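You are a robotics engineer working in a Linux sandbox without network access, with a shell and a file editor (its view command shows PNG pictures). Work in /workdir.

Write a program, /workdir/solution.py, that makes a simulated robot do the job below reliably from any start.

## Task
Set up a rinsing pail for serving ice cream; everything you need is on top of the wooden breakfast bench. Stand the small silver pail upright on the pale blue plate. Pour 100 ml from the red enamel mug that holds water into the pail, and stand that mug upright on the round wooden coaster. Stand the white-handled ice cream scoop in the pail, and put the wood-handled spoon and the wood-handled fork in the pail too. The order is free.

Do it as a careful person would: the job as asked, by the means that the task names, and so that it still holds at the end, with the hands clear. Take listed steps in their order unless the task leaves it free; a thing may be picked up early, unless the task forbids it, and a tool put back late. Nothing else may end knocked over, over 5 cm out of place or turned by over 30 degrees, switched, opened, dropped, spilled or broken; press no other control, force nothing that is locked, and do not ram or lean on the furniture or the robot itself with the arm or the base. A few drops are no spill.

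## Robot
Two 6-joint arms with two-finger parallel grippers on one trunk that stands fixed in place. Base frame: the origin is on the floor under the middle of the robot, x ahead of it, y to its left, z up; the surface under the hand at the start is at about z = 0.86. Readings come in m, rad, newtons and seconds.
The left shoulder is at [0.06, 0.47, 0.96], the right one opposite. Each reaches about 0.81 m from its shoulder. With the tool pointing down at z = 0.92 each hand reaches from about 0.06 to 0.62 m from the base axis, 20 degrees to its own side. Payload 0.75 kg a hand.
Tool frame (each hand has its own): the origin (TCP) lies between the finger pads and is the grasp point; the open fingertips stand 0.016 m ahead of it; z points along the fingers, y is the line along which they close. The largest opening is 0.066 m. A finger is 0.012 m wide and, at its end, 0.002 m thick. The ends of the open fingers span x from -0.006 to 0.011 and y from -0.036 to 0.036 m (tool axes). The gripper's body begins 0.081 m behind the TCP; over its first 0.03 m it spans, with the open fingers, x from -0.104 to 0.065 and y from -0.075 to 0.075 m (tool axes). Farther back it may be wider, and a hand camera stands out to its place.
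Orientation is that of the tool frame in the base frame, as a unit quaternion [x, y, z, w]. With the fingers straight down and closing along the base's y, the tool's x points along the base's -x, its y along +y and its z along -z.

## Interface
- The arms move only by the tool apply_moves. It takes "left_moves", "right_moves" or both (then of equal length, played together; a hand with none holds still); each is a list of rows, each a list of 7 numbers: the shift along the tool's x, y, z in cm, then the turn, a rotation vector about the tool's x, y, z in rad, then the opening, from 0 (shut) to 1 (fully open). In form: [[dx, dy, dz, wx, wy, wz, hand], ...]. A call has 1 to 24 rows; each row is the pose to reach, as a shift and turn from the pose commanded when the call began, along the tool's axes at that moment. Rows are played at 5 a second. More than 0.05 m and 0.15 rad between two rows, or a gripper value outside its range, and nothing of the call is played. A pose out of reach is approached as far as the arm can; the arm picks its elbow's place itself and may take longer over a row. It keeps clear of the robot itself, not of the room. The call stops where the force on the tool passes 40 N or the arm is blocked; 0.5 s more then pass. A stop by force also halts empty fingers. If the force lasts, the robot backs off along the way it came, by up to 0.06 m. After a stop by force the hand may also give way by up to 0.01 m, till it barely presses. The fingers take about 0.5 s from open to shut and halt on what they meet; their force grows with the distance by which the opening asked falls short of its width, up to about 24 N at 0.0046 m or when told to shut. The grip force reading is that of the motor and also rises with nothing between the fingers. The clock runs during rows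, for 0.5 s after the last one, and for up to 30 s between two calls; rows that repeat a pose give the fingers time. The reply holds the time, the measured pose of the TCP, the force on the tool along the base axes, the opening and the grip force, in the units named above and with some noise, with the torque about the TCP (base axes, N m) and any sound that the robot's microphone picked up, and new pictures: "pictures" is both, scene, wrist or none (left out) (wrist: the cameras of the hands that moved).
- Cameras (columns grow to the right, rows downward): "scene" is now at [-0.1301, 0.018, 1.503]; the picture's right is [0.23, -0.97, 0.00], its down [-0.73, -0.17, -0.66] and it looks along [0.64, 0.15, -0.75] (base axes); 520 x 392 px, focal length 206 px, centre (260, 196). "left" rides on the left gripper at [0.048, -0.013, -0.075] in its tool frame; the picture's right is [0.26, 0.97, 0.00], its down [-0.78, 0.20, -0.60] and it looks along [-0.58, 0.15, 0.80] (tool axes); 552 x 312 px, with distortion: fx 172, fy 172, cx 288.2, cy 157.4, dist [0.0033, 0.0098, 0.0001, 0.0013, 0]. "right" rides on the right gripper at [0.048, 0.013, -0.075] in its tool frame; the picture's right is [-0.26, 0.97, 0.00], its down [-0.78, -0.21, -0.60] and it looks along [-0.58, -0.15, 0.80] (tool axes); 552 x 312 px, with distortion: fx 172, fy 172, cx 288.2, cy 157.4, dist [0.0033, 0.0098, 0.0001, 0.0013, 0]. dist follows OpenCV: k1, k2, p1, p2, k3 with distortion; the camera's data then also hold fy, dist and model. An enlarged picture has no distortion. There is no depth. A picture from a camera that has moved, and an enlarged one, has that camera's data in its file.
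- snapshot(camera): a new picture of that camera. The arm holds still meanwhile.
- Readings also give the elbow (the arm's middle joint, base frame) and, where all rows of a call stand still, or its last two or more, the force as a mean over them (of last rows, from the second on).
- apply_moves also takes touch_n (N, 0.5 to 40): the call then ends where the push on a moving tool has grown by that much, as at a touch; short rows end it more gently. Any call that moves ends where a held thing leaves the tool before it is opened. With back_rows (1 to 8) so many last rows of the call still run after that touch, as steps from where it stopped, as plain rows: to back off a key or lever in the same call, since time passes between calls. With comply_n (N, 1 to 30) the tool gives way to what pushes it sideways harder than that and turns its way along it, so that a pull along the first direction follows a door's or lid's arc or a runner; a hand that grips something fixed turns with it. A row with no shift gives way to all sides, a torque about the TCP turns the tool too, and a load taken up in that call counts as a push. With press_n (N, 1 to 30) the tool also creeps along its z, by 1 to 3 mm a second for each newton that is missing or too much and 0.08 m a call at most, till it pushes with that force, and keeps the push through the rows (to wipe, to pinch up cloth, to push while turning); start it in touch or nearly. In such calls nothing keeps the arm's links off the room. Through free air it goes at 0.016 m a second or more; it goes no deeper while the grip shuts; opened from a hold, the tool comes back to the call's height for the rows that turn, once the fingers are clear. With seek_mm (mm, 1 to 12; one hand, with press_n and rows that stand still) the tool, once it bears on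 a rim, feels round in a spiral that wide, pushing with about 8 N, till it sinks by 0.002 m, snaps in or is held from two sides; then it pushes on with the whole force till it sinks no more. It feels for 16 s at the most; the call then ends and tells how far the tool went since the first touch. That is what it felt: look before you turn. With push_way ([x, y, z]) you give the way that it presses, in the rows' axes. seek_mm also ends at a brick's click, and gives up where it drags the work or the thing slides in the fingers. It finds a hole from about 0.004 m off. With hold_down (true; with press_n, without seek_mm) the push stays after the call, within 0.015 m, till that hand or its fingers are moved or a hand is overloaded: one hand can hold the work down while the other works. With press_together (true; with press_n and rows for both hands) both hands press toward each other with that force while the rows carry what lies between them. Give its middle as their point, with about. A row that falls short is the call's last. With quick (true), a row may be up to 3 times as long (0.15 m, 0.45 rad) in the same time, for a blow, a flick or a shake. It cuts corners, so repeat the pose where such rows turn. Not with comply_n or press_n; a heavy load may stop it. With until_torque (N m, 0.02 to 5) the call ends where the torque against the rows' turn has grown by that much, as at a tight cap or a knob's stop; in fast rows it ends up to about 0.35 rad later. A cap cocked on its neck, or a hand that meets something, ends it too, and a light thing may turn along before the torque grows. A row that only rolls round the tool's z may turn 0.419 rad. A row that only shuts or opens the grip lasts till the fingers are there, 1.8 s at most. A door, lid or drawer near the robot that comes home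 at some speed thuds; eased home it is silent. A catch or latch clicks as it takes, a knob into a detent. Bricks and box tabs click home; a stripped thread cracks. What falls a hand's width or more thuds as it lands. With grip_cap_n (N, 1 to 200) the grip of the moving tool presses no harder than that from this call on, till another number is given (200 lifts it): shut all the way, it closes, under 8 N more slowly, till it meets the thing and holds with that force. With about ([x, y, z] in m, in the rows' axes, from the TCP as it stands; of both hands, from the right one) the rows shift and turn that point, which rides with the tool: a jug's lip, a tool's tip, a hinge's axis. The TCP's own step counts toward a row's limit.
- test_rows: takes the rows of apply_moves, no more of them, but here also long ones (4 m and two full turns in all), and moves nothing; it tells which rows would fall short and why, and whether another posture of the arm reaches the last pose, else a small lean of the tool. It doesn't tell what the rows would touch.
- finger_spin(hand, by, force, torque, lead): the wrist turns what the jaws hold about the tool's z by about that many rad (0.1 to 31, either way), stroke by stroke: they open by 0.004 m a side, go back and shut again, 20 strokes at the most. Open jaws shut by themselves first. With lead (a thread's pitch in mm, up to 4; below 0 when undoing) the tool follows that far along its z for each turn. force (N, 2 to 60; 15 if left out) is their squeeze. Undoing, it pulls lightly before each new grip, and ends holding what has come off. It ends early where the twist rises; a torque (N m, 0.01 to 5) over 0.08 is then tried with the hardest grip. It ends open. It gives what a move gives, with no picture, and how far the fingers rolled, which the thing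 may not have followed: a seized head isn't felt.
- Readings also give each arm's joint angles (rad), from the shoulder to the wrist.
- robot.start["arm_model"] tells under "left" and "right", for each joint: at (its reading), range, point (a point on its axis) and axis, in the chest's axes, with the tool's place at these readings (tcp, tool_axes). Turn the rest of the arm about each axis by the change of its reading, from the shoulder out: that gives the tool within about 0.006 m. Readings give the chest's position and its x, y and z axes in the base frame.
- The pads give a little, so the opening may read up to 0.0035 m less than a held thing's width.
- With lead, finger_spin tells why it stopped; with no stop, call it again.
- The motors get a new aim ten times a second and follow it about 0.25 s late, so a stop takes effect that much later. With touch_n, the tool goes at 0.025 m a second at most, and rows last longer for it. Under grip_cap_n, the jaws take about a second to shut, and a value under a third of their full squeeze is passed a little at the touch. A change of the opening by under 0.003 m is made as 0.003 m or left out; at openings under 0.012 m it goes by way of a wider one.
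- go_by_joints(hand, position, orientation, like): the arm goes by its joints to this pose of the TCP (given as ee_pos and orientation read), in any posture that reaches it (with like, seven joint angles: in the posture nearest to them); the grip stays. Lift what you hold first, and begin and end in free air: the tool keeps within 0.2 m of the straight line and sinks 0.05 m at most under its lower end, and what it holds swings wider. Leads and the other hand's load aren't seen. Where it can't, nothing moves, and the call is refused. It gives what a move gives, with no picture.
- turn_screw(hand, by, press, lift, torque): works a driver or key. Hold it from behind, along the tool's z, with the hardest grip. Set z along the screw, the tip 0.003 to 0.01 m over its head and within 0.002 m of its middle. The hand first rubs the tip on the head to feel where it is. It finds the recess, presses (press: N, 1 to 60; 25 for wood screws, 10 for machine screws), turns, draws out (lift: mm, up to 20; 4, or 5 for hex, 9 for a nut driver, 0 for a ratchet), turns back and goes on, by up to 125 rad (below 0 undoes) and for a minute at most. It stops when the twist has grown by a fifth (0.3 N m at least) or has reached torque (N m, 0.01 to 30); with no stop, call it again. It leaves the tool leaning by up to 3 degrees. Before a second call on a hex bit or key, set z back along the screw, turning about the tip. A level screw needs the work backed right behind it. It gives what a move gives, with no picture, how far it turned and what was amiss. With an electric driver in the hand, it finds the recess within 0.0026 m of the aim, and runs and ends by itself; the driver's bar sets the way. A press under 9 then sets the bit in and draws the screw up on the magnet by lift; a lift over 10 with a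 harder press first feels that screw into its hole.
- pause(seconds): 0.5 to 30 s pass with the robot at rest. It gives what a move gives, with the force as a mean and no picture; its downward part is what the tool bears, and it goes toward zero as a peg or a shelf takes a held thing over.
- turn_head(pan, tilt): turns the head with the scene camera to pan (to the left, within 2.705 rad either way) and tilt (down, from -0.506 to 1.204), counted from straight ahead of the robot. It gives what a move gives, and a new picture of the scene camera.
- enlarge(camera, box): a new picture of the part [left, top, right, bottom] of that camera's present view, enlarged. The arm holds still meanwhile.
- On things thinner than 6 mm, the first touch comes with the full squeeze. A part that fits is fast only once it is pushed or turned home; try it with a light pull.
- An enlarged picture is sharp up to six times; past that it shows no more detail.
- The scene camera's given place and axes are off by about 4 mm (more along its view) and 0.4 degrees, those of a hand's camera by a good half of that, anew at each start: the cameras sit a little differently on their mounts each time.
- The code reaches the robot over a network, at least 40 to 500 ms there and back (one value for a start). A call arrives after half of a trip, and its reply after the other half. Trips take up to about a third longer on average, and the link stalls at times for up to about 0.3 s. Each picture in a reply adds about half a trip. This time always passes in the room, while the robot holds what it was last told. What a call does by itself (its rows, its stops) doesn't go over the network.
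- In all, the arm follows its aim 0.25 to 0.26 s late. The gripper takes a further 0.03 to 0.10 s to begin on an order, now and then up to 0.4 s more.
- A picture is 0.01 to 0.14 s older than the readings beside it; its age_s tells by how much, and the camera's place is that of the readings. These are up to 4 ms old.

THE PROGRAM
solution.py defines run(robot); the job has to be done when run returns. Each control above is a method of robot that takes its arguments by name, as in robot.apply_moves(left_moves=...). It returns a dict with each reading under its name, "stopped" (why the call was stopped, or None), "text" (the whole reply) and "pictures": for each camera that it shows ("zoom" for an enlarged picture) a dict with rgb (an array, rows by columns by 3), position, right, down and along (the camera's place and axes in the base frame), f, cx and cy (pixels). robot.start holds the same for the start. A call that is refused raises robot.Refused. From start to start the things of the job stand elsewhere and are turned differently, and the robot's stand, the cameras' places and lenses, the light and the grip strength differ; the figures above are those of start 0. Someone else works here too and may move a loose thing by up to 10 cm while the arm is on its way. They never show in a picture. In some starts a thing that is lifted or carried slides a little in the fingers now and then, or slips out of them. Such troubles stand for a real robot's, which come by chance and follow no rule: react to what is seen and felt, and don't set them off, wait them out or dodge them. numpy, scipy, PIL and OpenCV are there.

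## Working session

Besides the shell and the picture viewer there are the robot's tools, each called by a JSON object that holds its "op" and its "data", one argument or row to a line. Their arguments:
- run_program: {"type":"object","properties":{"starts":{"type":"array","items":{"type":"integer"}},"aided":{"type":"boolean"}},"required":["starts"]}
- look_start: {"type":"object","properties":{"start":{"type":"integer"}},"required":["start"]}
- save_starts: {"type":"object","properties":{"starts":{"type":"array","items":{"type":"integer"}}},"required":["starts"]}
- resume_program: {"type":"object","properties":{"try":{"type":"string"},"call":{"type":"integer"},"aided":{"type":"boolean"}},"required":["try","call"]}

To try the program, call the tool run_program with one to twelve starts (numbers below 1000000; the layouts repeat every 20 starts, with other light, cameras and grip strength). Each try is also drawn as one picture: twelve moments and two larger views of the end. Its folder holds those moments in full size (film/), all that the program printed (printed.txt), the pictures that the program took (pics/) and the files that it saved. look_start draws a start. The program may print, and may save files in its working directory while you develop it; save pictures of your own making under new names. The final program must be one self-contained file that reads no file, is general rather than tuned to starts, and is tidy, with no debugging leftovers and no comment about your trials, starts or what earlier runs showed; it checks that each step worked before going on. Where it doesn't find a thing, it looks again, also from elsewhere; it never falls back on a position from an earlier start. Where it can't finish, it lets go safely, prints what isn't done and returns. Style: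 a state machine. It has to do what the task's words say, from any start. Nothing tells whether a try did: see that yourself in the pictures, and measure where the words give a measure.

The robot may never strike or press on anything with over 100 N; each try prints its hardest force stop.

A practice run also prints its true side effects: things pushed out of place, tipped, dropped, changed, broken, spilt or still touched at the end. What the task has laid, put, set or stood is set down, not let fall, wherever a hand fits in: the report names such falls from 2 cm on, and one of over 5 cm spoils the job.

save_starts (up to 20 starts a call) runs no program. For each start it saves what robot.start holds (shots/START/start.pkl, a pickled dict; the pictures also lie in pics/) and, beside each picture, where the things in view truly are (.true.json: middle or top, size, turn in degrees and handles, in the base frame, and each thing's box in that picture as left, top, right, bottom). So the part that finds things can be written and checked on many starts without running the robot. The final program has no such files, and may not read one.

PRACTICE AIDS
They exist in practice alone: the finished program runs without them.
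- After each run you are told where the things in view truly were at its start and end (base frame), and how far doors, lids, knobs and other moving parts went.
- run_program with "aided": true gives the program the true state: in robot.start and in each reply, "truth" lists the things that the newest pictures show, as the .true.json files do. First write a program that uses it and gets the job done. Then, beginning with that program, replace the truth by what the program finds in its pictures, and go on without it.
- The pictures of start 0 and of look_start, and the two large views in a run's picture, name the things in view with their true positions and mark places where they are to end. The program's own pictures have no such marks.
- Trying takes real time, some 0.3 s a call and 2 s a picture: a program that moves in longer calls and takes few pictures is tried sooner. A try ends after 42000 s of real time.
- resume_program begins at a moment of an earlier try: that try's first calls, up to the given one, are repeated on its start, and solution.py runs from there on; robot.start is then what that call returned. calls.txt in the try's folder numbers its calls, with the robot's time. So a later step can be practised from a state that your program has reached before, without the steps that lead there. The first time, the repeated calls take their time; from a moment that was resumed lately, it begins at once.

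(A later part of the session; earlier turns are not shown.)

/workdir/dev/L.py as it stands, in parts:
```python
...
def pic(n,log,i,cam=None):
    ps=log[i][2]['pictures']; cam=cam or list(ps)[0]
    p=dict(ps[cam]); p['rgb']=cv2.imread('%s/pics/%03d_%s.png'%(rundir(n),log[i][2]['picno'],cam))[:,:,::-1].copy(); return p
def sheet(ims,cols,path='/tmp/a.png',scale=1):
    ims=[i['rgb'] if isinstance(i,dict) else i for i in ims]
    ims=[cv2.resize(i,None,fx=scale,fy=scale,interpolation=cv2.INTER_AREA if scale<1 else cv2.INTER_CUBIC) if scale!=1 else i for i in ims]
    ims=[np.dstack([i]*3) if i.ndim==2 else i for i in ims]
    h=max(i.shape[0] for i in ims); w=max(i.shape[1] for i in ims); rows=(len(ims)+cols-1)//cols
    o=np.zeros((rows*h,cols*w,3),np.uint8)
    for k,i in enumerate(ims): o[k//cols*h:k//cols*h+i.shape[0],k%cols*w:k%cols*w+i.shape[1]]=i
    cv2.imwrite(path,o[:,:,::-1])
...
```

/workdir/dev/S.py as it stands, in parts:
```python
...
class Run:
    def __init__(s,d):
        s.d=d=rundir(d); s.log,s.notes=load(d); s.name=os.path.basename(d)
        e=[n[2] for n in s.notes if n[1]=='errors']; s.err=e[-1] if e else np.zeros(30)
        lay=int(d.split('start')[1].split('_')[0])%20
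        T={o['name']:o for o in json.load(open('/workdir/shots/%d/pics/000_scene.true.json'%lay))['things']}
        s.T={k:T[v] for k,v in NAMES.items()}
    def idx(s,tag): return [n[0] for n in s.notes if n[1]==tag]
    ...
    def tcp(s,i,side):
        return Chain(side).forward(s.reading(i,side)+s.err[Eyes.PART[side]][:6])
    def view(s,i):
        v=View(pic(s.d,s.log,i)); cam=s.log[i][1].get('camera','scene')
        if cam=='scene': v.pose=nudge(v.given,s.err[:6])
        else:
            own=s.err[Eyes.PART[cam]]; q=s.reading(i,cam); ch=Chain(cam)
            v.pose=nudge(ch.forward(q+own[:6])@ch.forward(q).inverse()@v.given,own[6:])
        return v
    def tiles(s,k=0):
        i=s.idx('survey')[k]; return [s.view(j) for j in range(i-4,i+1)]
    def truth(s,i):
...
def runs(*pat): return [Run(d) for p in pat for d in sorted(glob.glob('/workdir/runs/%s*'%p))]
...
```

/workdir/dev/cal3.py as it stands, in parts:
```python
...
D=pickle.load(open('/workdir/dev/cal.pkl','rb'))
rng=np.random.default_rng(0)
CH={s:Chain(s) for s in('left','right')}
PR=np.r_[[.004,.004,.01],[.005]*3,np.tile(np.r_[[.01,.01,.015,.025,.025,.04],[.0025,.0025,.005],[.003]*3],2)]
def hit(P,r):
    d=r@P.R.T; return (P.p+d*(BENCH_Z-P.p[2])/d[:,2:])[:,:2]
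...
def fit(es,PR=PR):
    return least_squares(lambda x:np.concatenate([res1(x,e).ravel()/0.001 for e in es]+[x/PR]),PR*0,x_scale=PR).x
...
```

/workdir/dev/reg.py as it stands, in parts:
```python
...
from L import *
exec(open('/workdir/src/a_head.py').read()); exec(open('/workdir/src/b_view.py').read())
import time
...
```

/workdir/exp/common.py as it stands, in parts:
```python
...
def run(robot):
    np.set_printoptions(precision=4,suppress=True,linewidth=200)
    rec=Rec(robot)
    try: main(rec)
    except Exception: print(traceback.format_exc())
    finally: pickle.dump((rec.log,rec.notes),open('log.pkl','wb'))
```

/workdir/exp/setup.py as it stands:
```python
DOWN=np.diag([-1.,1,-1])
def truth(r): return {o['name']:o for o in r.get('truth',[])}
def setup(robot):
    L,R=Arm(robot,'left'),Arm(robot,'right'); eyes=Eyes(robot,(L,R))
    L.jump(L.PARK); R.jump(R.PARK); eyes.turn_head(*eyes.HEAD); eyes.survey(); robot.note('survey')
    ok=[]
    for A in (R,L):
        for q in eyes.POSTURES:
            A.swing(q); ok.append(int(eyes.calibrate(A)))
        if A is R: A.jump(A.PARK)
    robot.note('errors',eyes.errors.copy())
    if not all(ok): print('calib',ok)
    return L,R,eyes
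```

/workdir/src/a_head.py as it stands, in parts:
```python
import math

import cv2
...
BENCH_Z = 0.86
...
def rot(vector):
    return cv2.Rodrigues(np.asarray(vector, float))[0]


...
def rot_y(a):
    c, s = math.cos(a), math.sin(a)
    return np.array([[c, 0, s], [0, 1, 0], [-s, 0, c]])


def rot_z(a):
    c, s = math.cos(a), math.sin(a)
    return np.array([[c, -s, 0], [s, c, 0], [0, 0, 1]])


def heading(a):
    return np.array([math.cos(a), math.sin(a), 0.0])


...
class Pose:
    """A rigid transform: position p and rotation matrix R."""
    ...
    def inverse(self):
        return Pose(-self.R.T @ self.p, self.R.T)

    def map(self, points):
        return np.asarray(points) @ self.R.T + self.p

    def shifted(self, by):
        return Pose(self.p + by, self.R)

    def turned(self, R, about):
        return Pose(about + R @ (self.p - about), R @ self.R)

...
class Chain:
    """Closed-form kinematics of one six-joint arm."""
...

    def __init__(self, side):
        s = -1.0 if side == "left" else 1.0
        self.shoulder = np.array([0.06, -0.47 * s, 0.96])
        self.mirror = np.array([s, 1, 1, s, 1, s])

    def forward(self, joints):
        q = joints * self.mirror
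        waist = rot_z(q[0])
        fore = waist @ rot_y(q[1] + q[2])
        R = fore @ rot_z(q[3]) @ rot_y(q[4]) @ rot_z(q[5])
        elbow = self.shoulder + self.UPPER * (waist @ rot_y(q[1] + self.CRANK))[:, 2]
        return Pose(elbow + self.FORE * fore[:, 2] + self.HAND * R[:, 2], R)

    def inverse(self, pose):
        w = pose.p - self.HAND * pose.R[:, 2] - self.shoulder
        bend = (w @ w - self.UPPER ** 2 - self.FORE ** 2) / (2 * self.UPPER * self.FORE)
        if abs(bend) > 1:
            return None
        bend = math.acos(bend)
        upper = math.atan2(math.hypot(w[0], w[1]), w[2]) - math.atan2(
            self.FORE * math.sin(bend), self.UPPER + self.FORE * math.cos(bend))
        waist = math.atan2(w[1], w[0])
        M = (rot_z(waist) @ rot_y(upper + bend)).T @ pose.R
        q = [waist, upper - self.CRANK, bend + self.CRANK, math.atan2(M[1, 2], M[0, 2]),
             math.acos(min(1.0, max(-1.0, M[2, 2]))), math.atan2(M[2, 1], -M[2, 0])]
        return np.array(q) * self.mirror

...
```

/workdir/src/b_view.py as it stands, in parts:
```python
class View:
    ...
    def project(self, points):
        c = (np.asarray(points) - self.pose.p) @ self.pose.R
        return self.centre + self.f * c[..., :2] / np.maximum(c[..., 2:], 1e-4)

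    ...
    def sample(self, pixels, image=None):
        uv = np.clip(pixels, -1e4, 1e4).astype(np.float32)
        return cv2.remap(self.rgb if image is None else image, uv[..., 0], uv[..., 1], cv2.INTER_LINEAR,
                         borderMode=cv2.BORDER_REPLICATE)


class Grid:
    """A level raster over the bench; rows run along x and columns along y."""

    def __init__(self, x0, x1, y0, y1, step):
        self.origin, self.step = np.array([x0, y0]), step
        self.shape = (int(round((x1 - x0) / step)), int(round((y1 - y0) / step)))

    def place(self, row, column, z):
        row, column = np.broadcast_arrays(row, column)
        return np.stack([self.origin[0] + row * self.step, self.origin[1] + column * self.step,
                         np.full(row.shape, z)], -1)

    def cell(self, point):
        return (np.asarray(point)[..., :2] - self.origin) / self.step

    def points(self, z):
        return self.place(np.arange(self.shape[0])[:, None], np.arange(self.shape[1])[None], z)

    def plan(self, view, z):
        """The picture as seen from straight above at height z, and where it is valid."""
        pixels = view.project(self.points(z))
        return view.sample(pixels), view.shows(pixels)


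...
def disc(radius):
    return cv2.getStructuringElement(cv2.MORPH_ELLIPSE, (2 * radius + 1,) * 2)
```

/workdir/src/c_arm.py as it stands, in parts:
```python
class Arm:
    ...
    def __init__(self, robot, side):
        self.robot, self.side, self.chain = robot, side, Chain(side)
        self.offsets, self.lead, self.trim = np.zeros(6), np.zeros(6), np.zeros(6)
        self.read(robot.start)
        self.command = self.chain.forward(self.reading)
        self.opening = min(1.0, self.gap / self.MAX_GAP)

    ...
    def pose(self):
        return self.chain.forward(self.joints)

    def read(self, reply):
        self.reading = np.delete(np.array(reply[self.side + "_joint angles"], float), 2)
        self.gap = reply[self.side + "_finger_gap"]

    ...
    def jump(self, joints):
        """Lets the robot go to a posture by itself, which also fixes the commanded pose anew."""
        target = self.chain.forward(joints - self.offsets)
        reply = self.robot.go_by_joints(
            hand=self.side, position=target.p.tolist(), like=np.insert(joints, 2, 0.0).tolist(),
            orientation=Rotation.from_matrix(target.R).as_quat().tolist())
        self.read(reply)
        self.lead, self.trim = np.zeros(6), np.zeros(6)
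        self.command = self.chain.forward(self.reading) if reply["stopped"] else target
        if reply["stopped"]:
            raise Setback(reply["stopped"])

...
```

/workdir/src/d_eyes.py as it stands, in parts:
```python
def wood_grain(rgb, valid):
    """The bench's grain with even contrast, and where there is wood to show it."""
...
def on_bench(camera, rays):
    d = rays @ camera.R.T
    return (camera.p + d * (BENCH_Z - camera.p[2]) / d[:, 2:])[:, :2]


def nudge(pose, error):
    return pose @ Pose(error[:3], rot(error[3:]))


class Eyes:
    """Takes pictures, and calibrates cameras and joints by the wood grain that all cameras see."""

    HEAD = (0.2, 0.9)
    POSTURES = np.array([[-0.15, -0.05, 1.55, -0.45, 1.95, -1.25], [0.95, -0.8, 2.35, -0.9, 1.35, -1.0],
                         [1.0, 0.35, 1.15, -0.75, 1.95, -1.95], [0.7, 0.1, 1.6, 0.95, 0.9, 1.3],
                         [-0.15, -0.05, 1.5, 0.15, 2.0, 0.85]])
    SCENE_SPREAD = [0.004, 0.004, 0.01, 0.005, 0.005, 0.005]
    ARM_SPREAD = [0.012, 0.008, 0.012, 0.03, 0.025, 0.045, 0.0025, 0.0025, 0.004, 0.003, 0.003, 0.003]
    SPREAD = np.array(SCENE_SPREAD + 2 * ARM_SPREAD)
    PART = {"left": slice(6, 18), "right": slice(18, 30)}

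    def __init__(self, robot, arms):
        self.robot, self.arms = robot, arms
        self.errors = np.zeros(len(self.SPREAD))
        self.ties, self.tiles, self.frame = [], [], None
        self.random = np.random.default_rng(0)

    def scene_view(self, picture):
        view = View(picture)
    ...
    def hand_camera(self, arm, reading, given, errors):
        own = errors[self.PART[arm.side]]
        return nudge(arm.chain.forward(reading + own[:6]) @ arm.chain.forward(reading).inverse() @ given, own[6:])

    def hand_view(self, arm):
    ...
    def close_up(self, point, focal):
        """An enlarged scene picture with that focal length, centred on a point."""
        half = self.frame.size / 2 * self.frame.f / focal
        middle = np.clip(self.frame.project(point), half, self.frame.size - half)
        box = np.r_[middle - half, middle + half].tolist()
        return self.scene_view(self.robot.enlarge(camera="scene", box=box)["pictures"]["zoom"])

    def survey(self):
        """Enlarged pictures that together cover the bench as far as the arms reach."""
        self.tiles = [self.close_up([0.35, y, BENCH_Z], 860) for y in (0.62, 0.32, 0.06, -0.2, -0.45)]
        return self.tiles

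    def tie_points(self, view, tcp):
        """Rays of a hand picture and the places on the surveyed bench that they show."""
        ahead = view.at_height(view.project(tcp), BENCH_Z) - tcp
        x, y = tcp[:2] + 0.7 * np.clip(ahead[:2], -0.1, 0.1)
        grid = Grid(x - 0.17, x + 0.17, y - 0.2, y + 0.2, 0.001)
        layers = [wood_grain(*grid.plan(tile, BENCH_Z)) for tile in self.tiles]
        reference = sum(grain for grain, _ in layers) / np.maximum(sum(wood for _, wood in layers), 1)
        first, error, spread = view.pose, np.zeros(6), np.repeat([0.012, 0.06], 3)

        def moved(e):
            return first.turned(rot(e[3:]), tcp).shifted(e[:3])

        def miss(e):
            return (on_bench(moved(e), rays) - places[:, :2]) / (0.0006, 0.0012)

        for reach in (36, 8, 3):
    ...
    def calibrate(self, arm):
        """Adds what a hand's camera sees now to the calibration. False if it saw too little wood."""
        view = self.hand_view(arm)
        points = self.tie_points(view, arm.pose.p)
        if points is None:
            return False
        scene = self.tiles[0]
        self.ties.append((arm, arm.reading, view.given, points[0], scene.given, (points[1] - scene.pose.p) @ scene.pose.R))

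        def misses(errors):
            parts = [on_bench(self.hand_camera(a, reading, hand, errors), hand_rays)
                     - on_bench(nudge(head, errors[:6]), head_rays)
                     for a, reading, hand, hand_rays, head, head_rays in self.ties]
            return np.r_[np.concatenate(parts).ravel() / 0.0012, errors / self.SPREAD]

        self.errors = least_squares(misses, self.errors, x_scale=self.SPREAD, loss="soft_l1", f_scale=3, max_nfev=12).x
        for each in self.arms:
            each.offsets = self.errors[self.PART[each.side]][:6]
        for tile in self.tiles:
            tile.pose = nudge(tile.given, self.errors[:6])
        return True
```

View /tmp/a.png

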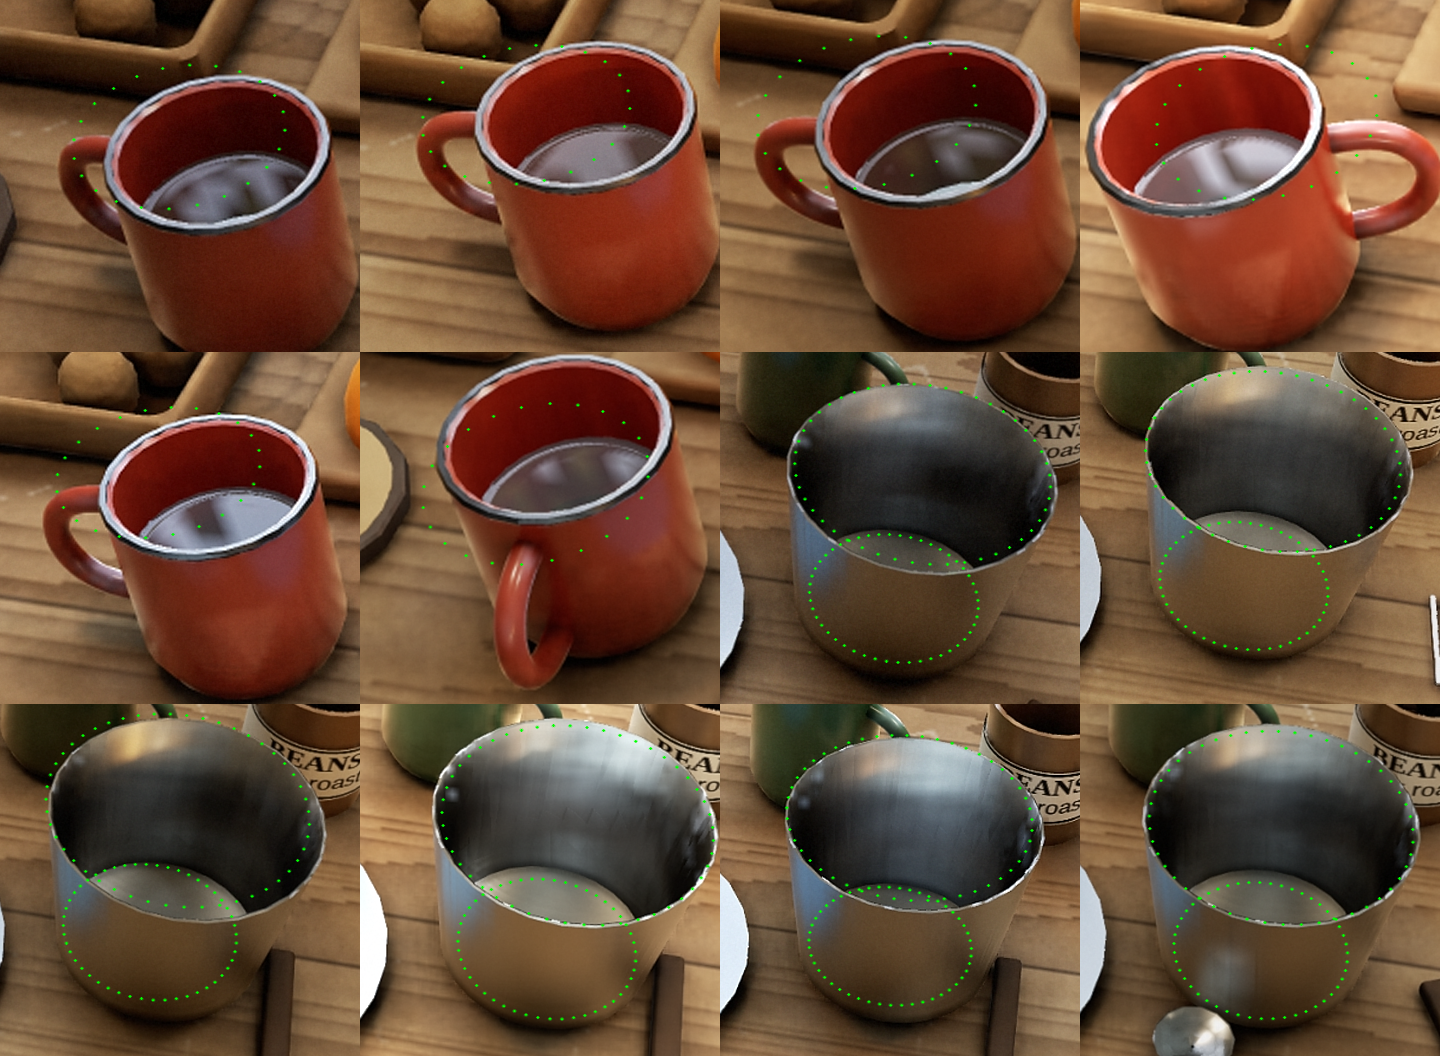

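```bash
cd /workdir; cat > /tmp/t.py <<'E'
exec(open('/workdir/dev/S.py').read())
ims=[]
G=Grid(0.12,0.66,-0.65,0.9,0.001)
for r in runs('005'):
    o=np.zeros(G.shape+(3,),np.uint8)
    for t in r.tiles():
        im,ok=G.plan(t,0.866); o[ok]=im[ok]
    ims.append(o[::-1,::-1]); print(r.name,np.round(r.err*1000,1))
sheet([ims[i] for i in (1,2,3)],1)
E
python3 /tmp/t.py
```

```text
005_start0 [ -1.6  -1.3  -4.6   1.7  -1.5   3.6  17.8   5.1  -3.2 -44.3  15.2  28.4  -1.8   1.9   4.   -3.7  -2.2  -1.6  -1.4   5.1  -1.1  -2.7  19.4  80.7  -2.2  -2.1   3.1  -4.8   2.8   2.7]
005_start5 [ -1.3  -0.5  -6.3  -6.2   4.2   2.    1.    2.4  -2.5  15.2 -17.4  27.1   0.8   3.1   2.1   2.8  -0.5  -0.7  -2.5   0.9  -2.1 -10.8   7.   39.4   1.3   0.5   0.2   1.2  -1.1  -0.7]
005_start6 [  3.9   2.7 -10.7  -4.7   6.1   5.1  -2.5  -4.1   3.9  43.4  -5.5 -47.2   2.1  -0.9   4.    1.9  -1.6  -1.1  -5.3  -3.2   8.7 -20.1  42.8   5.2   2.4   0.1   1.5   2.2   1.9   1.3]
005_start7 [  1.2  -1.9   6.4  -1.6 -10.7  -5.5   7.7   3.1  -3.9 -34.5   9.3 -55.    1.5   0.1   0.9  -1.5   1.1   0.9   5.9   7.9 -13.7 -10.3   0.8 -20.5  -0.8   2.7  -0.1   1.1   0.9   0.4]
005_start8 [  6.7   1.7   3.1   1.5  -4.2  -1.4 -27.8  -3.4  -1.3  85.4  26.7 -38.   -0.9   2.1   5.    3.3  -3.3  -1.9  14.4   1.    4.8 -40.1  14.9  30.3  -0.    0.1   1.6  -1.3   1.    0.9]
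005_start9 [ -6.   -2.2  -1.    0.2   3.2  -0.6   7.1   0.9   4.  -25.1 -20.5  -9.6   0.8  -0.1  -0.2  -5.1   0.3   0.2   4.3   3.3  -5.2 -10.6  -1.2   9.3  -2.5   2.    3.5  -0.1   3.9   3.1]
```

View /tmp/a.png

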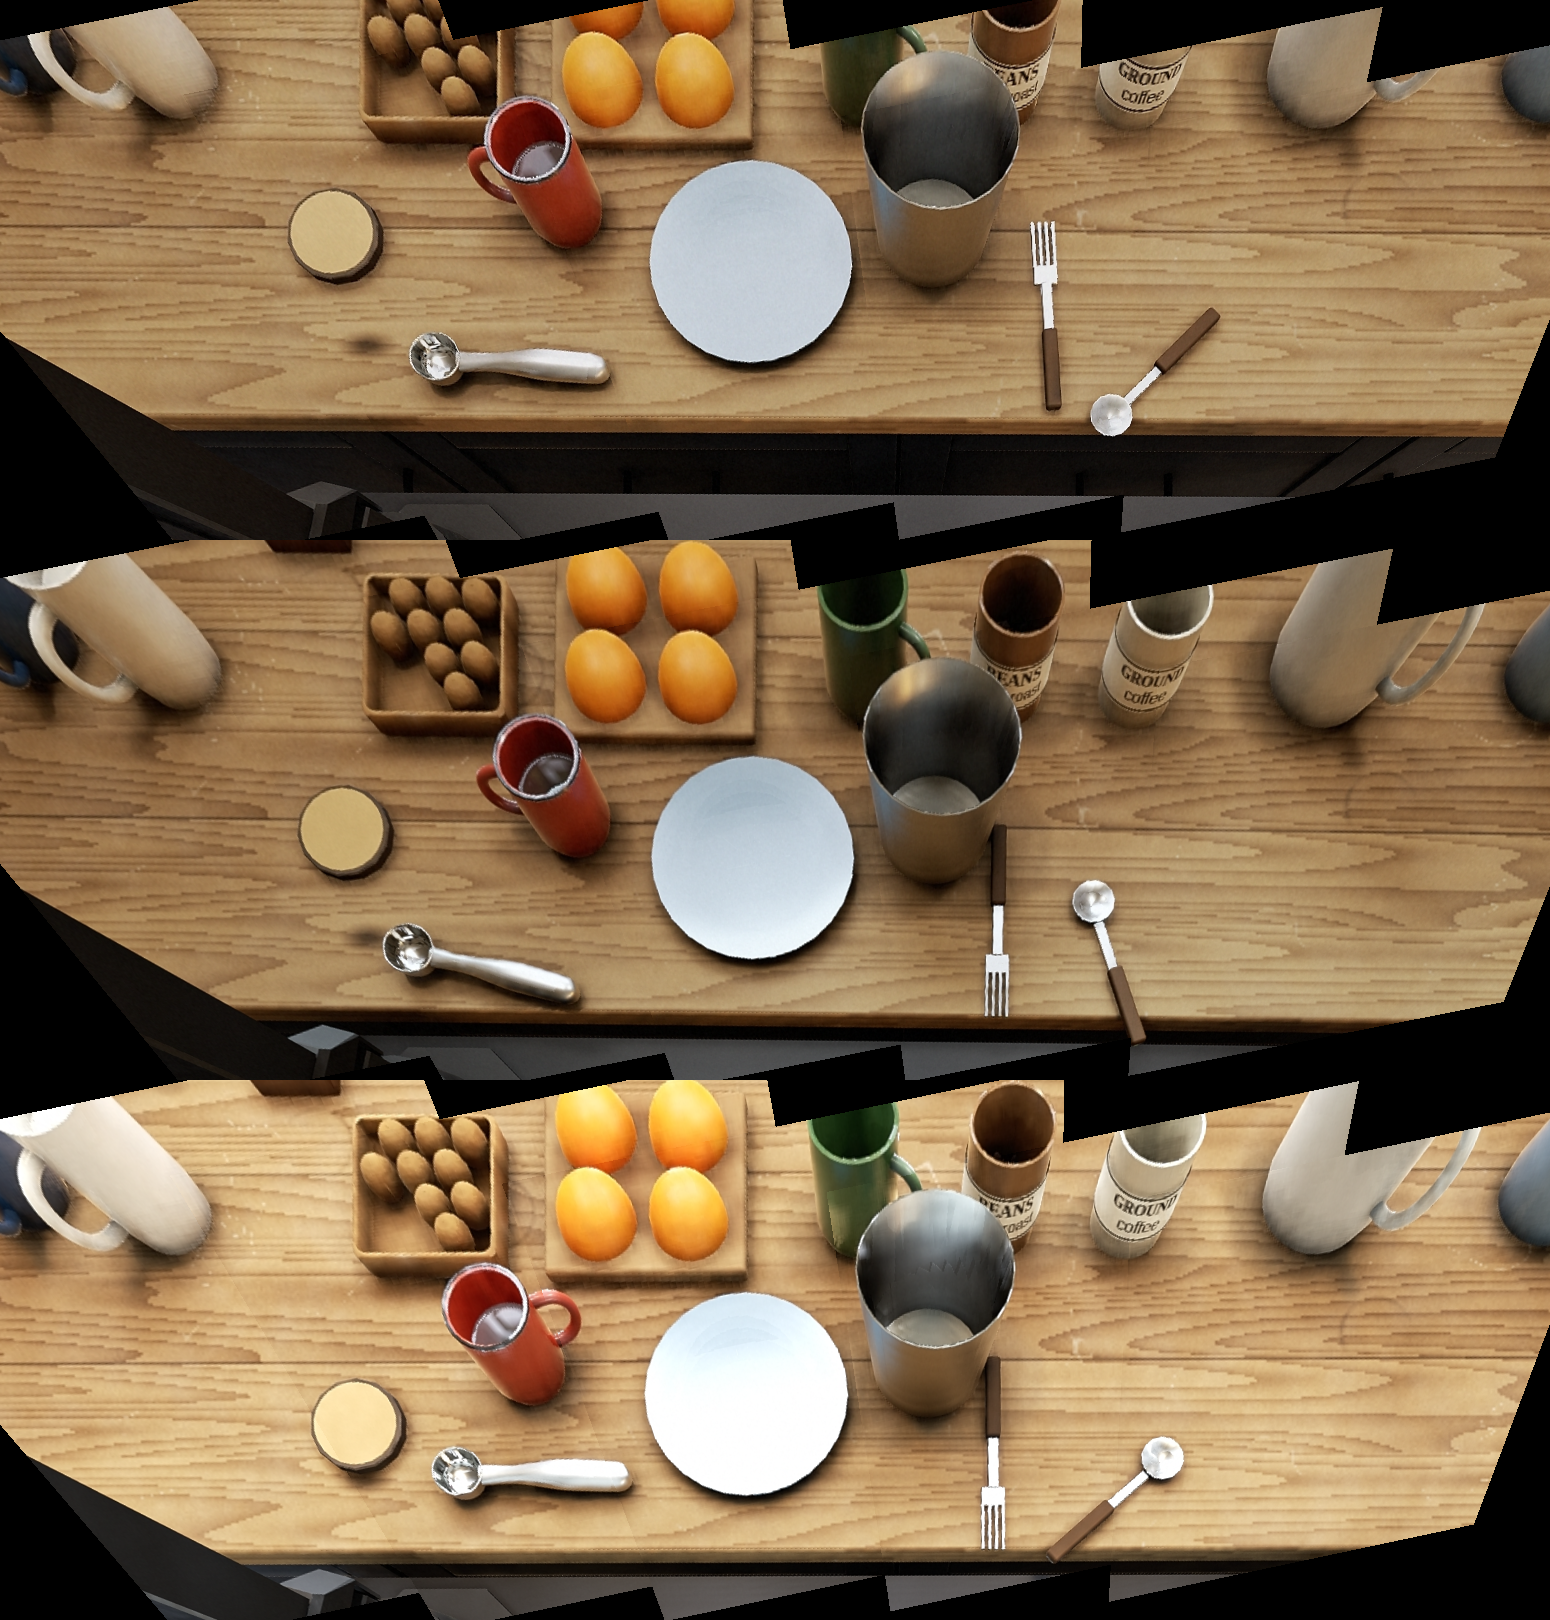

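```bash
cd /workdir; cat >> dev/S.py <<'E'
class Replay:
    class Refused(Exception): pass
    class Over(BaseException): pass
    def __init__(s,r): s.run=r; s.i=0; s.start=s.reply(0)
    def reply(s,i):
        d=dict(s.run.log[i][2])
        if 'refused' in d: raise s.Refused(d['refused'])
        d['pictures']={c:pic(s.run.d,s.run.log,i,c) for c in d['pictures']}; return d
    def note(s,*a): pass
    def __getattr__(s,n):
        def g(**k):
            s.i+=1
            if s.i>=len(s.run.log) or s.run.log[s.i][0]!=n: raise s.Over('call %d: %s'%(s.i,n))
            return s.reply(s.i)
        return g
E
cat > /tmp/t.py <<'E'
exec(open('/workdir/dev/S.py').read()); exec(open('/workdir/exp/setup.py').read())
def plate(t,c):
    G=Grid(c[0]-.13,c[0]+.13,c[1]-.13,c[1]+.13,0.001); im,ok=G.plan(t,0.873)
    m=((im[...,2]>=im[...,0]*0.9)&(im[...,2]>150)).astype(np.uint8); m=cv2.morphologyEx(m,cv2.MORPH_OPEN,disc(30))
    r,cc=np.nonzero(m); return (G.place(r.mean(),cc.mean(),0)[:2]-c[:2])*1000,np.sqrt(len(r)/np.pi)
for r in runs('005'):
    L_,R_,e=setup(Replay(r))
    ms=[(on_bench(e.hand_camera(a,rd,h,e.errors),hr)-on_bench(nudge(hd,e.errors[:6]),sr)) for a,rd,h,hr,hd,sr in e.ties]
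    t=e.tiles[2]; c=np.array(r.T['plate']['centre']); a=plate(t,c); t.pose=t.given
    print(r.name,np.round([np.sqrt((m**2).sum(1).mean())*1000 for m in ms],1),'cal',a,'raw',plate(t,c))
E
python3 /tmp/t.py | sed 's/np.float64//g;s/array//g'
```

```text
005_start0 [0.7 0.8 0.9 1.2 0.6 0.6 0.7 0.9 0.8 0.5] cal (([-4.1165,  0.2846]), (99.81373215979085)) raw (([-7.325 , -3.5052]), (98.88458622899661))
005_start5 [0.8 1.  0.7 0.9 0.6 0.6 0.8 0.7 0.9 0.7] cal (([ 2.2549, -2.748 ]), (99.45431817309448)) raw (([7.5851, 0.6843]), (99.45431817309448))
005_start6 [0.4 0.6 0.4 0.6 0.4 0.6 0.7 0.8 0.8 0.5] cal (([-3.5445, -4.6913]), (99.57426698067577)) raw (([2.6633, 5.2566]), (99.0791445759808))
005_start7 [0.5 0.6 0.8 0.6 0.6 0.7 0.7 0.8 0.7 0.5] cal (([0.382 , 1.5999]), (99.8870531271742)) raw (([ 1.1888, -5.4889]), (100.61574240738513))
005_start8 [0.6 0.8 0.7 0.5 0.7 0.7 0.7 0.8 0.9 0.7] cal (([-4.6609, -3.0685]), (99.91095050455519)) raw (([-4.4467,  0.2795]), (100.19568603662822))
calib [1, 1, 1, 1, 1, 1, 0, 1, 1, 1]
005_start9 [0.5 0.4 0.5 0.7 0.5 0.7 0.8 0.9 0.9] cal (([1.6221, 0.3582]), (99.78981150084265)) raw (([-0.5594, -3.8101]), (99.49591680222807))
```

```bash
cd /workdir; cat > /tmp/t.py <<'E'
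exec(open('/workdir/dev/cal3.py').read().split("for st in")[0])
def res1(x,e):
    o=e['o']; S=Pose(o[8],o[9]); H=Pose(o[6],o[7]); a=x[6:18] if e['s']=='left' else x[18:30]
    ch=CH[e['s']]; ids=e['ids']; rs=(o[5][ids]-S.p)@S.R; rh=o[4][ids]; q=e['q']+a[:6]
    Ht=ch.forward(q)@ch.forward(e['q']).inverse()@H@Pose(a[6:9],rot(a[9:]))
    if len(x)>30:
        b=x[30:36] if e['s']=='left' else x[36:42]; Ht=Ht.turned(rot(b[3:]),ch.shoulder).shifted(b[:3])
    return hit(S@Pose(x[:3],rot(x[3:6])),rs)-hit(Ht,rh)
for st in ('start2','start3','start4'):
    es=[]
    for s in CH:
        for e in D[(st,s)]:
            e['s']=s; e['ids']=rng.choice(len(e['o'][4]),40,replace=False); es.append(e)
    rms=lambda x,es:np.sqrt(np.mean([(res1(x,e).mean(0)**2).sum() for e in es]))*1000
    x=fit(es); x2=fit(es,np.r_[PR,[.005]*12]); print(st,rms(x,es).round(2),rms(x2,es).round(2),np.round(x2[30:]*1000,1))
E
python3 /tmp/t.py
```

```text
start2 0.38 0.26 [-1.2  0.   0.5 -2.5  4.3  0.9  0.7 -2.7 -0.   2.4  1.8 -1.8]
start3 0.57 0.26 [  0.6   0.2  -0.6   3.8  10.7  -1.9  -1.5   1.5   0.5  -0.9 -10.9   1.4]
start4 0.39 0.26 [-3.7 -1.4  0.3  1.1 -3.4 -2.8  2.4 -0.5  0.4 -0.1 -7.2 -0.1]
```

```bash
cd /workdir; python3 - <<'E'
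s=open('src/a_head.py').read()
s=s.replace('''    def __init__(self, side):
        s = -1.0 if side == "left" else 1.0
        self.shoulder = np.array([0.06, -0.47 * s, 0.96])
''','''    def __init__(self, side, mount_error=np.zeros(6)):
        s = -1.0 if side == "left" else 1.0
        self.shoulder = np.array([0.06, -0.47 * s, 0.96]) + mount_error[:3]
        self.mount = rot(mount_error[3:])
''').replace("        waist = rot_z(q[0])\n","        waist = self.mount @ rot_z(q[0])\n").replace("w = pose.p - self.HAND * pose.R[:, 2] - self.shoulder","w = (pose.p - self.HAND * pose.R[:, 2] - self.shoulder) @ self.mount").replace("M = (rot_z(waist) @ rot_y(upper + bend)).T","M = (self.mount @ rot_z(waist) @ rot_y(upper + bend)).T")
open('src/a_head.py','w').write(s)
s=open('src/c_arm.py').read()
s=s.replace("self.robot, self.side, self.chain = robot, side, Chain(side)","self.robot, self.side = robot, side\n        self.chain = self.nominal = Chain(side)")
s=s.replace("self.chain.forward(self.reading)","self.nominal.forward(self.reading)").replace("self.chain.forward(joints - self.offsets","self.nominal.forward(joints - self.offsets")
open('src/c_arm.py','w').write(s)
s=open('src/d_eyes.py').read()
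s=s.replace('''    ARM_SPREAD = [0.012, 0.008, 0.012, 0.03, 0.025, 0.045, 0.0025, 0.0025, 0.004, 0.003, 0.003, 0.003]
    SPREAD = np.array(SCENE_SPREAD + 2 * ARM_SPREAD)
    PART = {"left": slice(6, 18), "right": slice(18, 30)}
''','''    JOINT_SPREAD = [0.012, 0.005, 0.008, 0.035, 0.022, 0.045]
    HAND_SPREAD = [0.002, 0.002, 0.003, 0.003, 0.003, 0.003]
    MOUNT_SPREAD = [0.002, 0.002, 0.001, 0.005, 0.005, 0.001]
    SPREAD = np.array(SCENE_SPREAD + 2 * (JOINT_SPREAD + HAND_SPREAD + MOUNT_SPREAD))
    PART = {"left": slice(6, 24), "right": slice(24, 42)}
''')
s=s.replace('''        own = errors[self.PART[arm.side]]
        return nudge(arm.chain.forward(reading + own[:6]) @ arm.chain.forward(reading).inverse() @ given, own[6:])
''','''        offsets, camera, mount = errors[self.PART[arm.side]].reshape(3, 6)
        tool = Chain(arm.side, mount).forward(reading + offsets)
        return nudge(tool @ arm.nominal.forward(reading).inverse() @ given, camera)
''')
s=s.replace('''            each.offsets = self.errors[self.PART[each.side]][:6]
        for tile in self.tiles:
            tile.pose = nudge(tile.given, self.errors[:6])
''','''            each.offsets, _, mount = self.errors[self.PART[each.side]].reshape(3, 6)
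            each.chain = Chain(each.side, mount)
        scene.pose = nudge(scene.given, self.errors[:6])
''').replace("scene = self.tiles[0]","scene = self.bench").replace("self.ties, self.tiles, self.frame = [], [], None","self.ties, self.bench, self.frame = [], None, None")
s=s.replace('''        """Enlarged pictures that together cover the bench as far as the arms reach."""
        self.tiles = [self.close_up([0.35, y, BENCH_Z], 860) for y in (0.62, 0.32, 0.06, -0.2, -0.45)]
        return self.tiles
''','''        """One wide, sharp picture of the bench as far as the arms reach."""
        return stitch([self.close_up([0.385, y, BENCH_Z], 760) for y in (0.6, 0.22, -0.1, -0.4)])
''')
s=s.replace('''        layers = [wood_grain(*grid.plan(tile, BENCH_Z)) for tile in self.tiles]
        reference = sum(grain for grain, _ in layers) / np.maximum(sum(wood for _, wood in layers), 1)
''','''        reference = wood_grain(*grid.plan(self.bench, BENCH_Z))[0]
''')
open('src/d_eyes.py','w').write(s)
s=open('src/b_view.py').read()
s=s.replace('''

class Grid:''','''

def stitch(views):
    """Joins enlarged pictures taken from one camera pose; the middle of each counts most."""
    whole = copy.copy(views[0])
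    corners = np.concatenate([whole.f / view.f * ([(0, 0), view.size] - view.centre) for view in views])
    whole.centre, whole.size = -corners.min(0), np.ptp(corners, axis=0).astype(int)
    offsets = np.stack(np.meshgrid(*map(np.arange, whole.size)), -1) - whole.centre
    total, weights = 0.0, 1e-6
    for view in views:
        pixels = view.centre + offsets * view.f / whole.f
        weight = np.maximum(np.minimum(pixels, view.size - 1 - pixels).min(-1, keepdims=True), 0)
        total, weights = total + weight * view.sample(pixels), weights + weight
    whole.rgb = np.rint(total / weights).astype(np.uint8)
    return whole


class Grid:''')
open('src/b_view.py','w').write(s)
s=open('src/a_head.py').read().replace("import math\n","import copy\nimport math\n",1); open('src/a_head.py','w').write(s)
s=open('exp/setup.py').read().replace("eyes.survey();","eyes.bench=eyes.survey();"); open('exp/setup.py','w').write(s)
s=open('dev/S.py').read()
s=s.replace("s.err=e[-1] if e else np.zeros(30)","s.err=e[-1] if e else np.zeros(42)\n        s.nt=4\n        if len(s.err)==30: s.err=np.r_[s.err[:18],[0]*6,s.err[18:],[0]*6]; s.nt=5")
s=s.replace("return Chain(side).forward(","return Chain(side,s.err[Eyes.PART[side]][12:]).forward(").replace("v.pose=nudge(ch.forward(q+own[:6])@ch.forward(q).inverse()@v.given,own[6:])","v.pose=nudge(s.tcp(i,cam)@ch.forward(q).inverse()@v.given,own[6:12])")
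s=s.replace('''    def tiles(s,k=0):
        i=s.idx('survey')[k]; return [s.view(j) for j in range(i-4,i+1)]''','''    def survey(s,k=0):
        if s.idx('mosaic'): return stitch([s.view(j) for j in s.idx('mosaic')])
        i=s.idx('survey')[k]; return stitch([s.view(j) for j in range(i-s.nt+1,i+1)])''')
open('dev/S.py','w').write(s)
E
cat > /tmp/t.py <<'E'
exec(open('/workdir/dev/S.py').read())
ims=[]
for r in runs('005')[:3]+runs('004')[:1]:
    v=r.survey()
    for n in ('scoop','spoon','fork'):
        o=r.T[n]; c=np.array(o['centre']); a=np.radians(o['yaw']+(0 if n=='scoop' else 90))
        s,t=np.meshgrid(np.arange(-.11,.11,.0005),np.arange(-.04,.04,.0005))
        P=c+s[...,None]*heading(a)+t[...,None]*heading(a+np.pi/2)
        im=v.sample(v.project(P)); im[:4,::20]=255; im[::20,:4]=255; ims.append(im)
sheet(ims,3)
E
python3 /tmp/t.py
```

```text
(no output)
```

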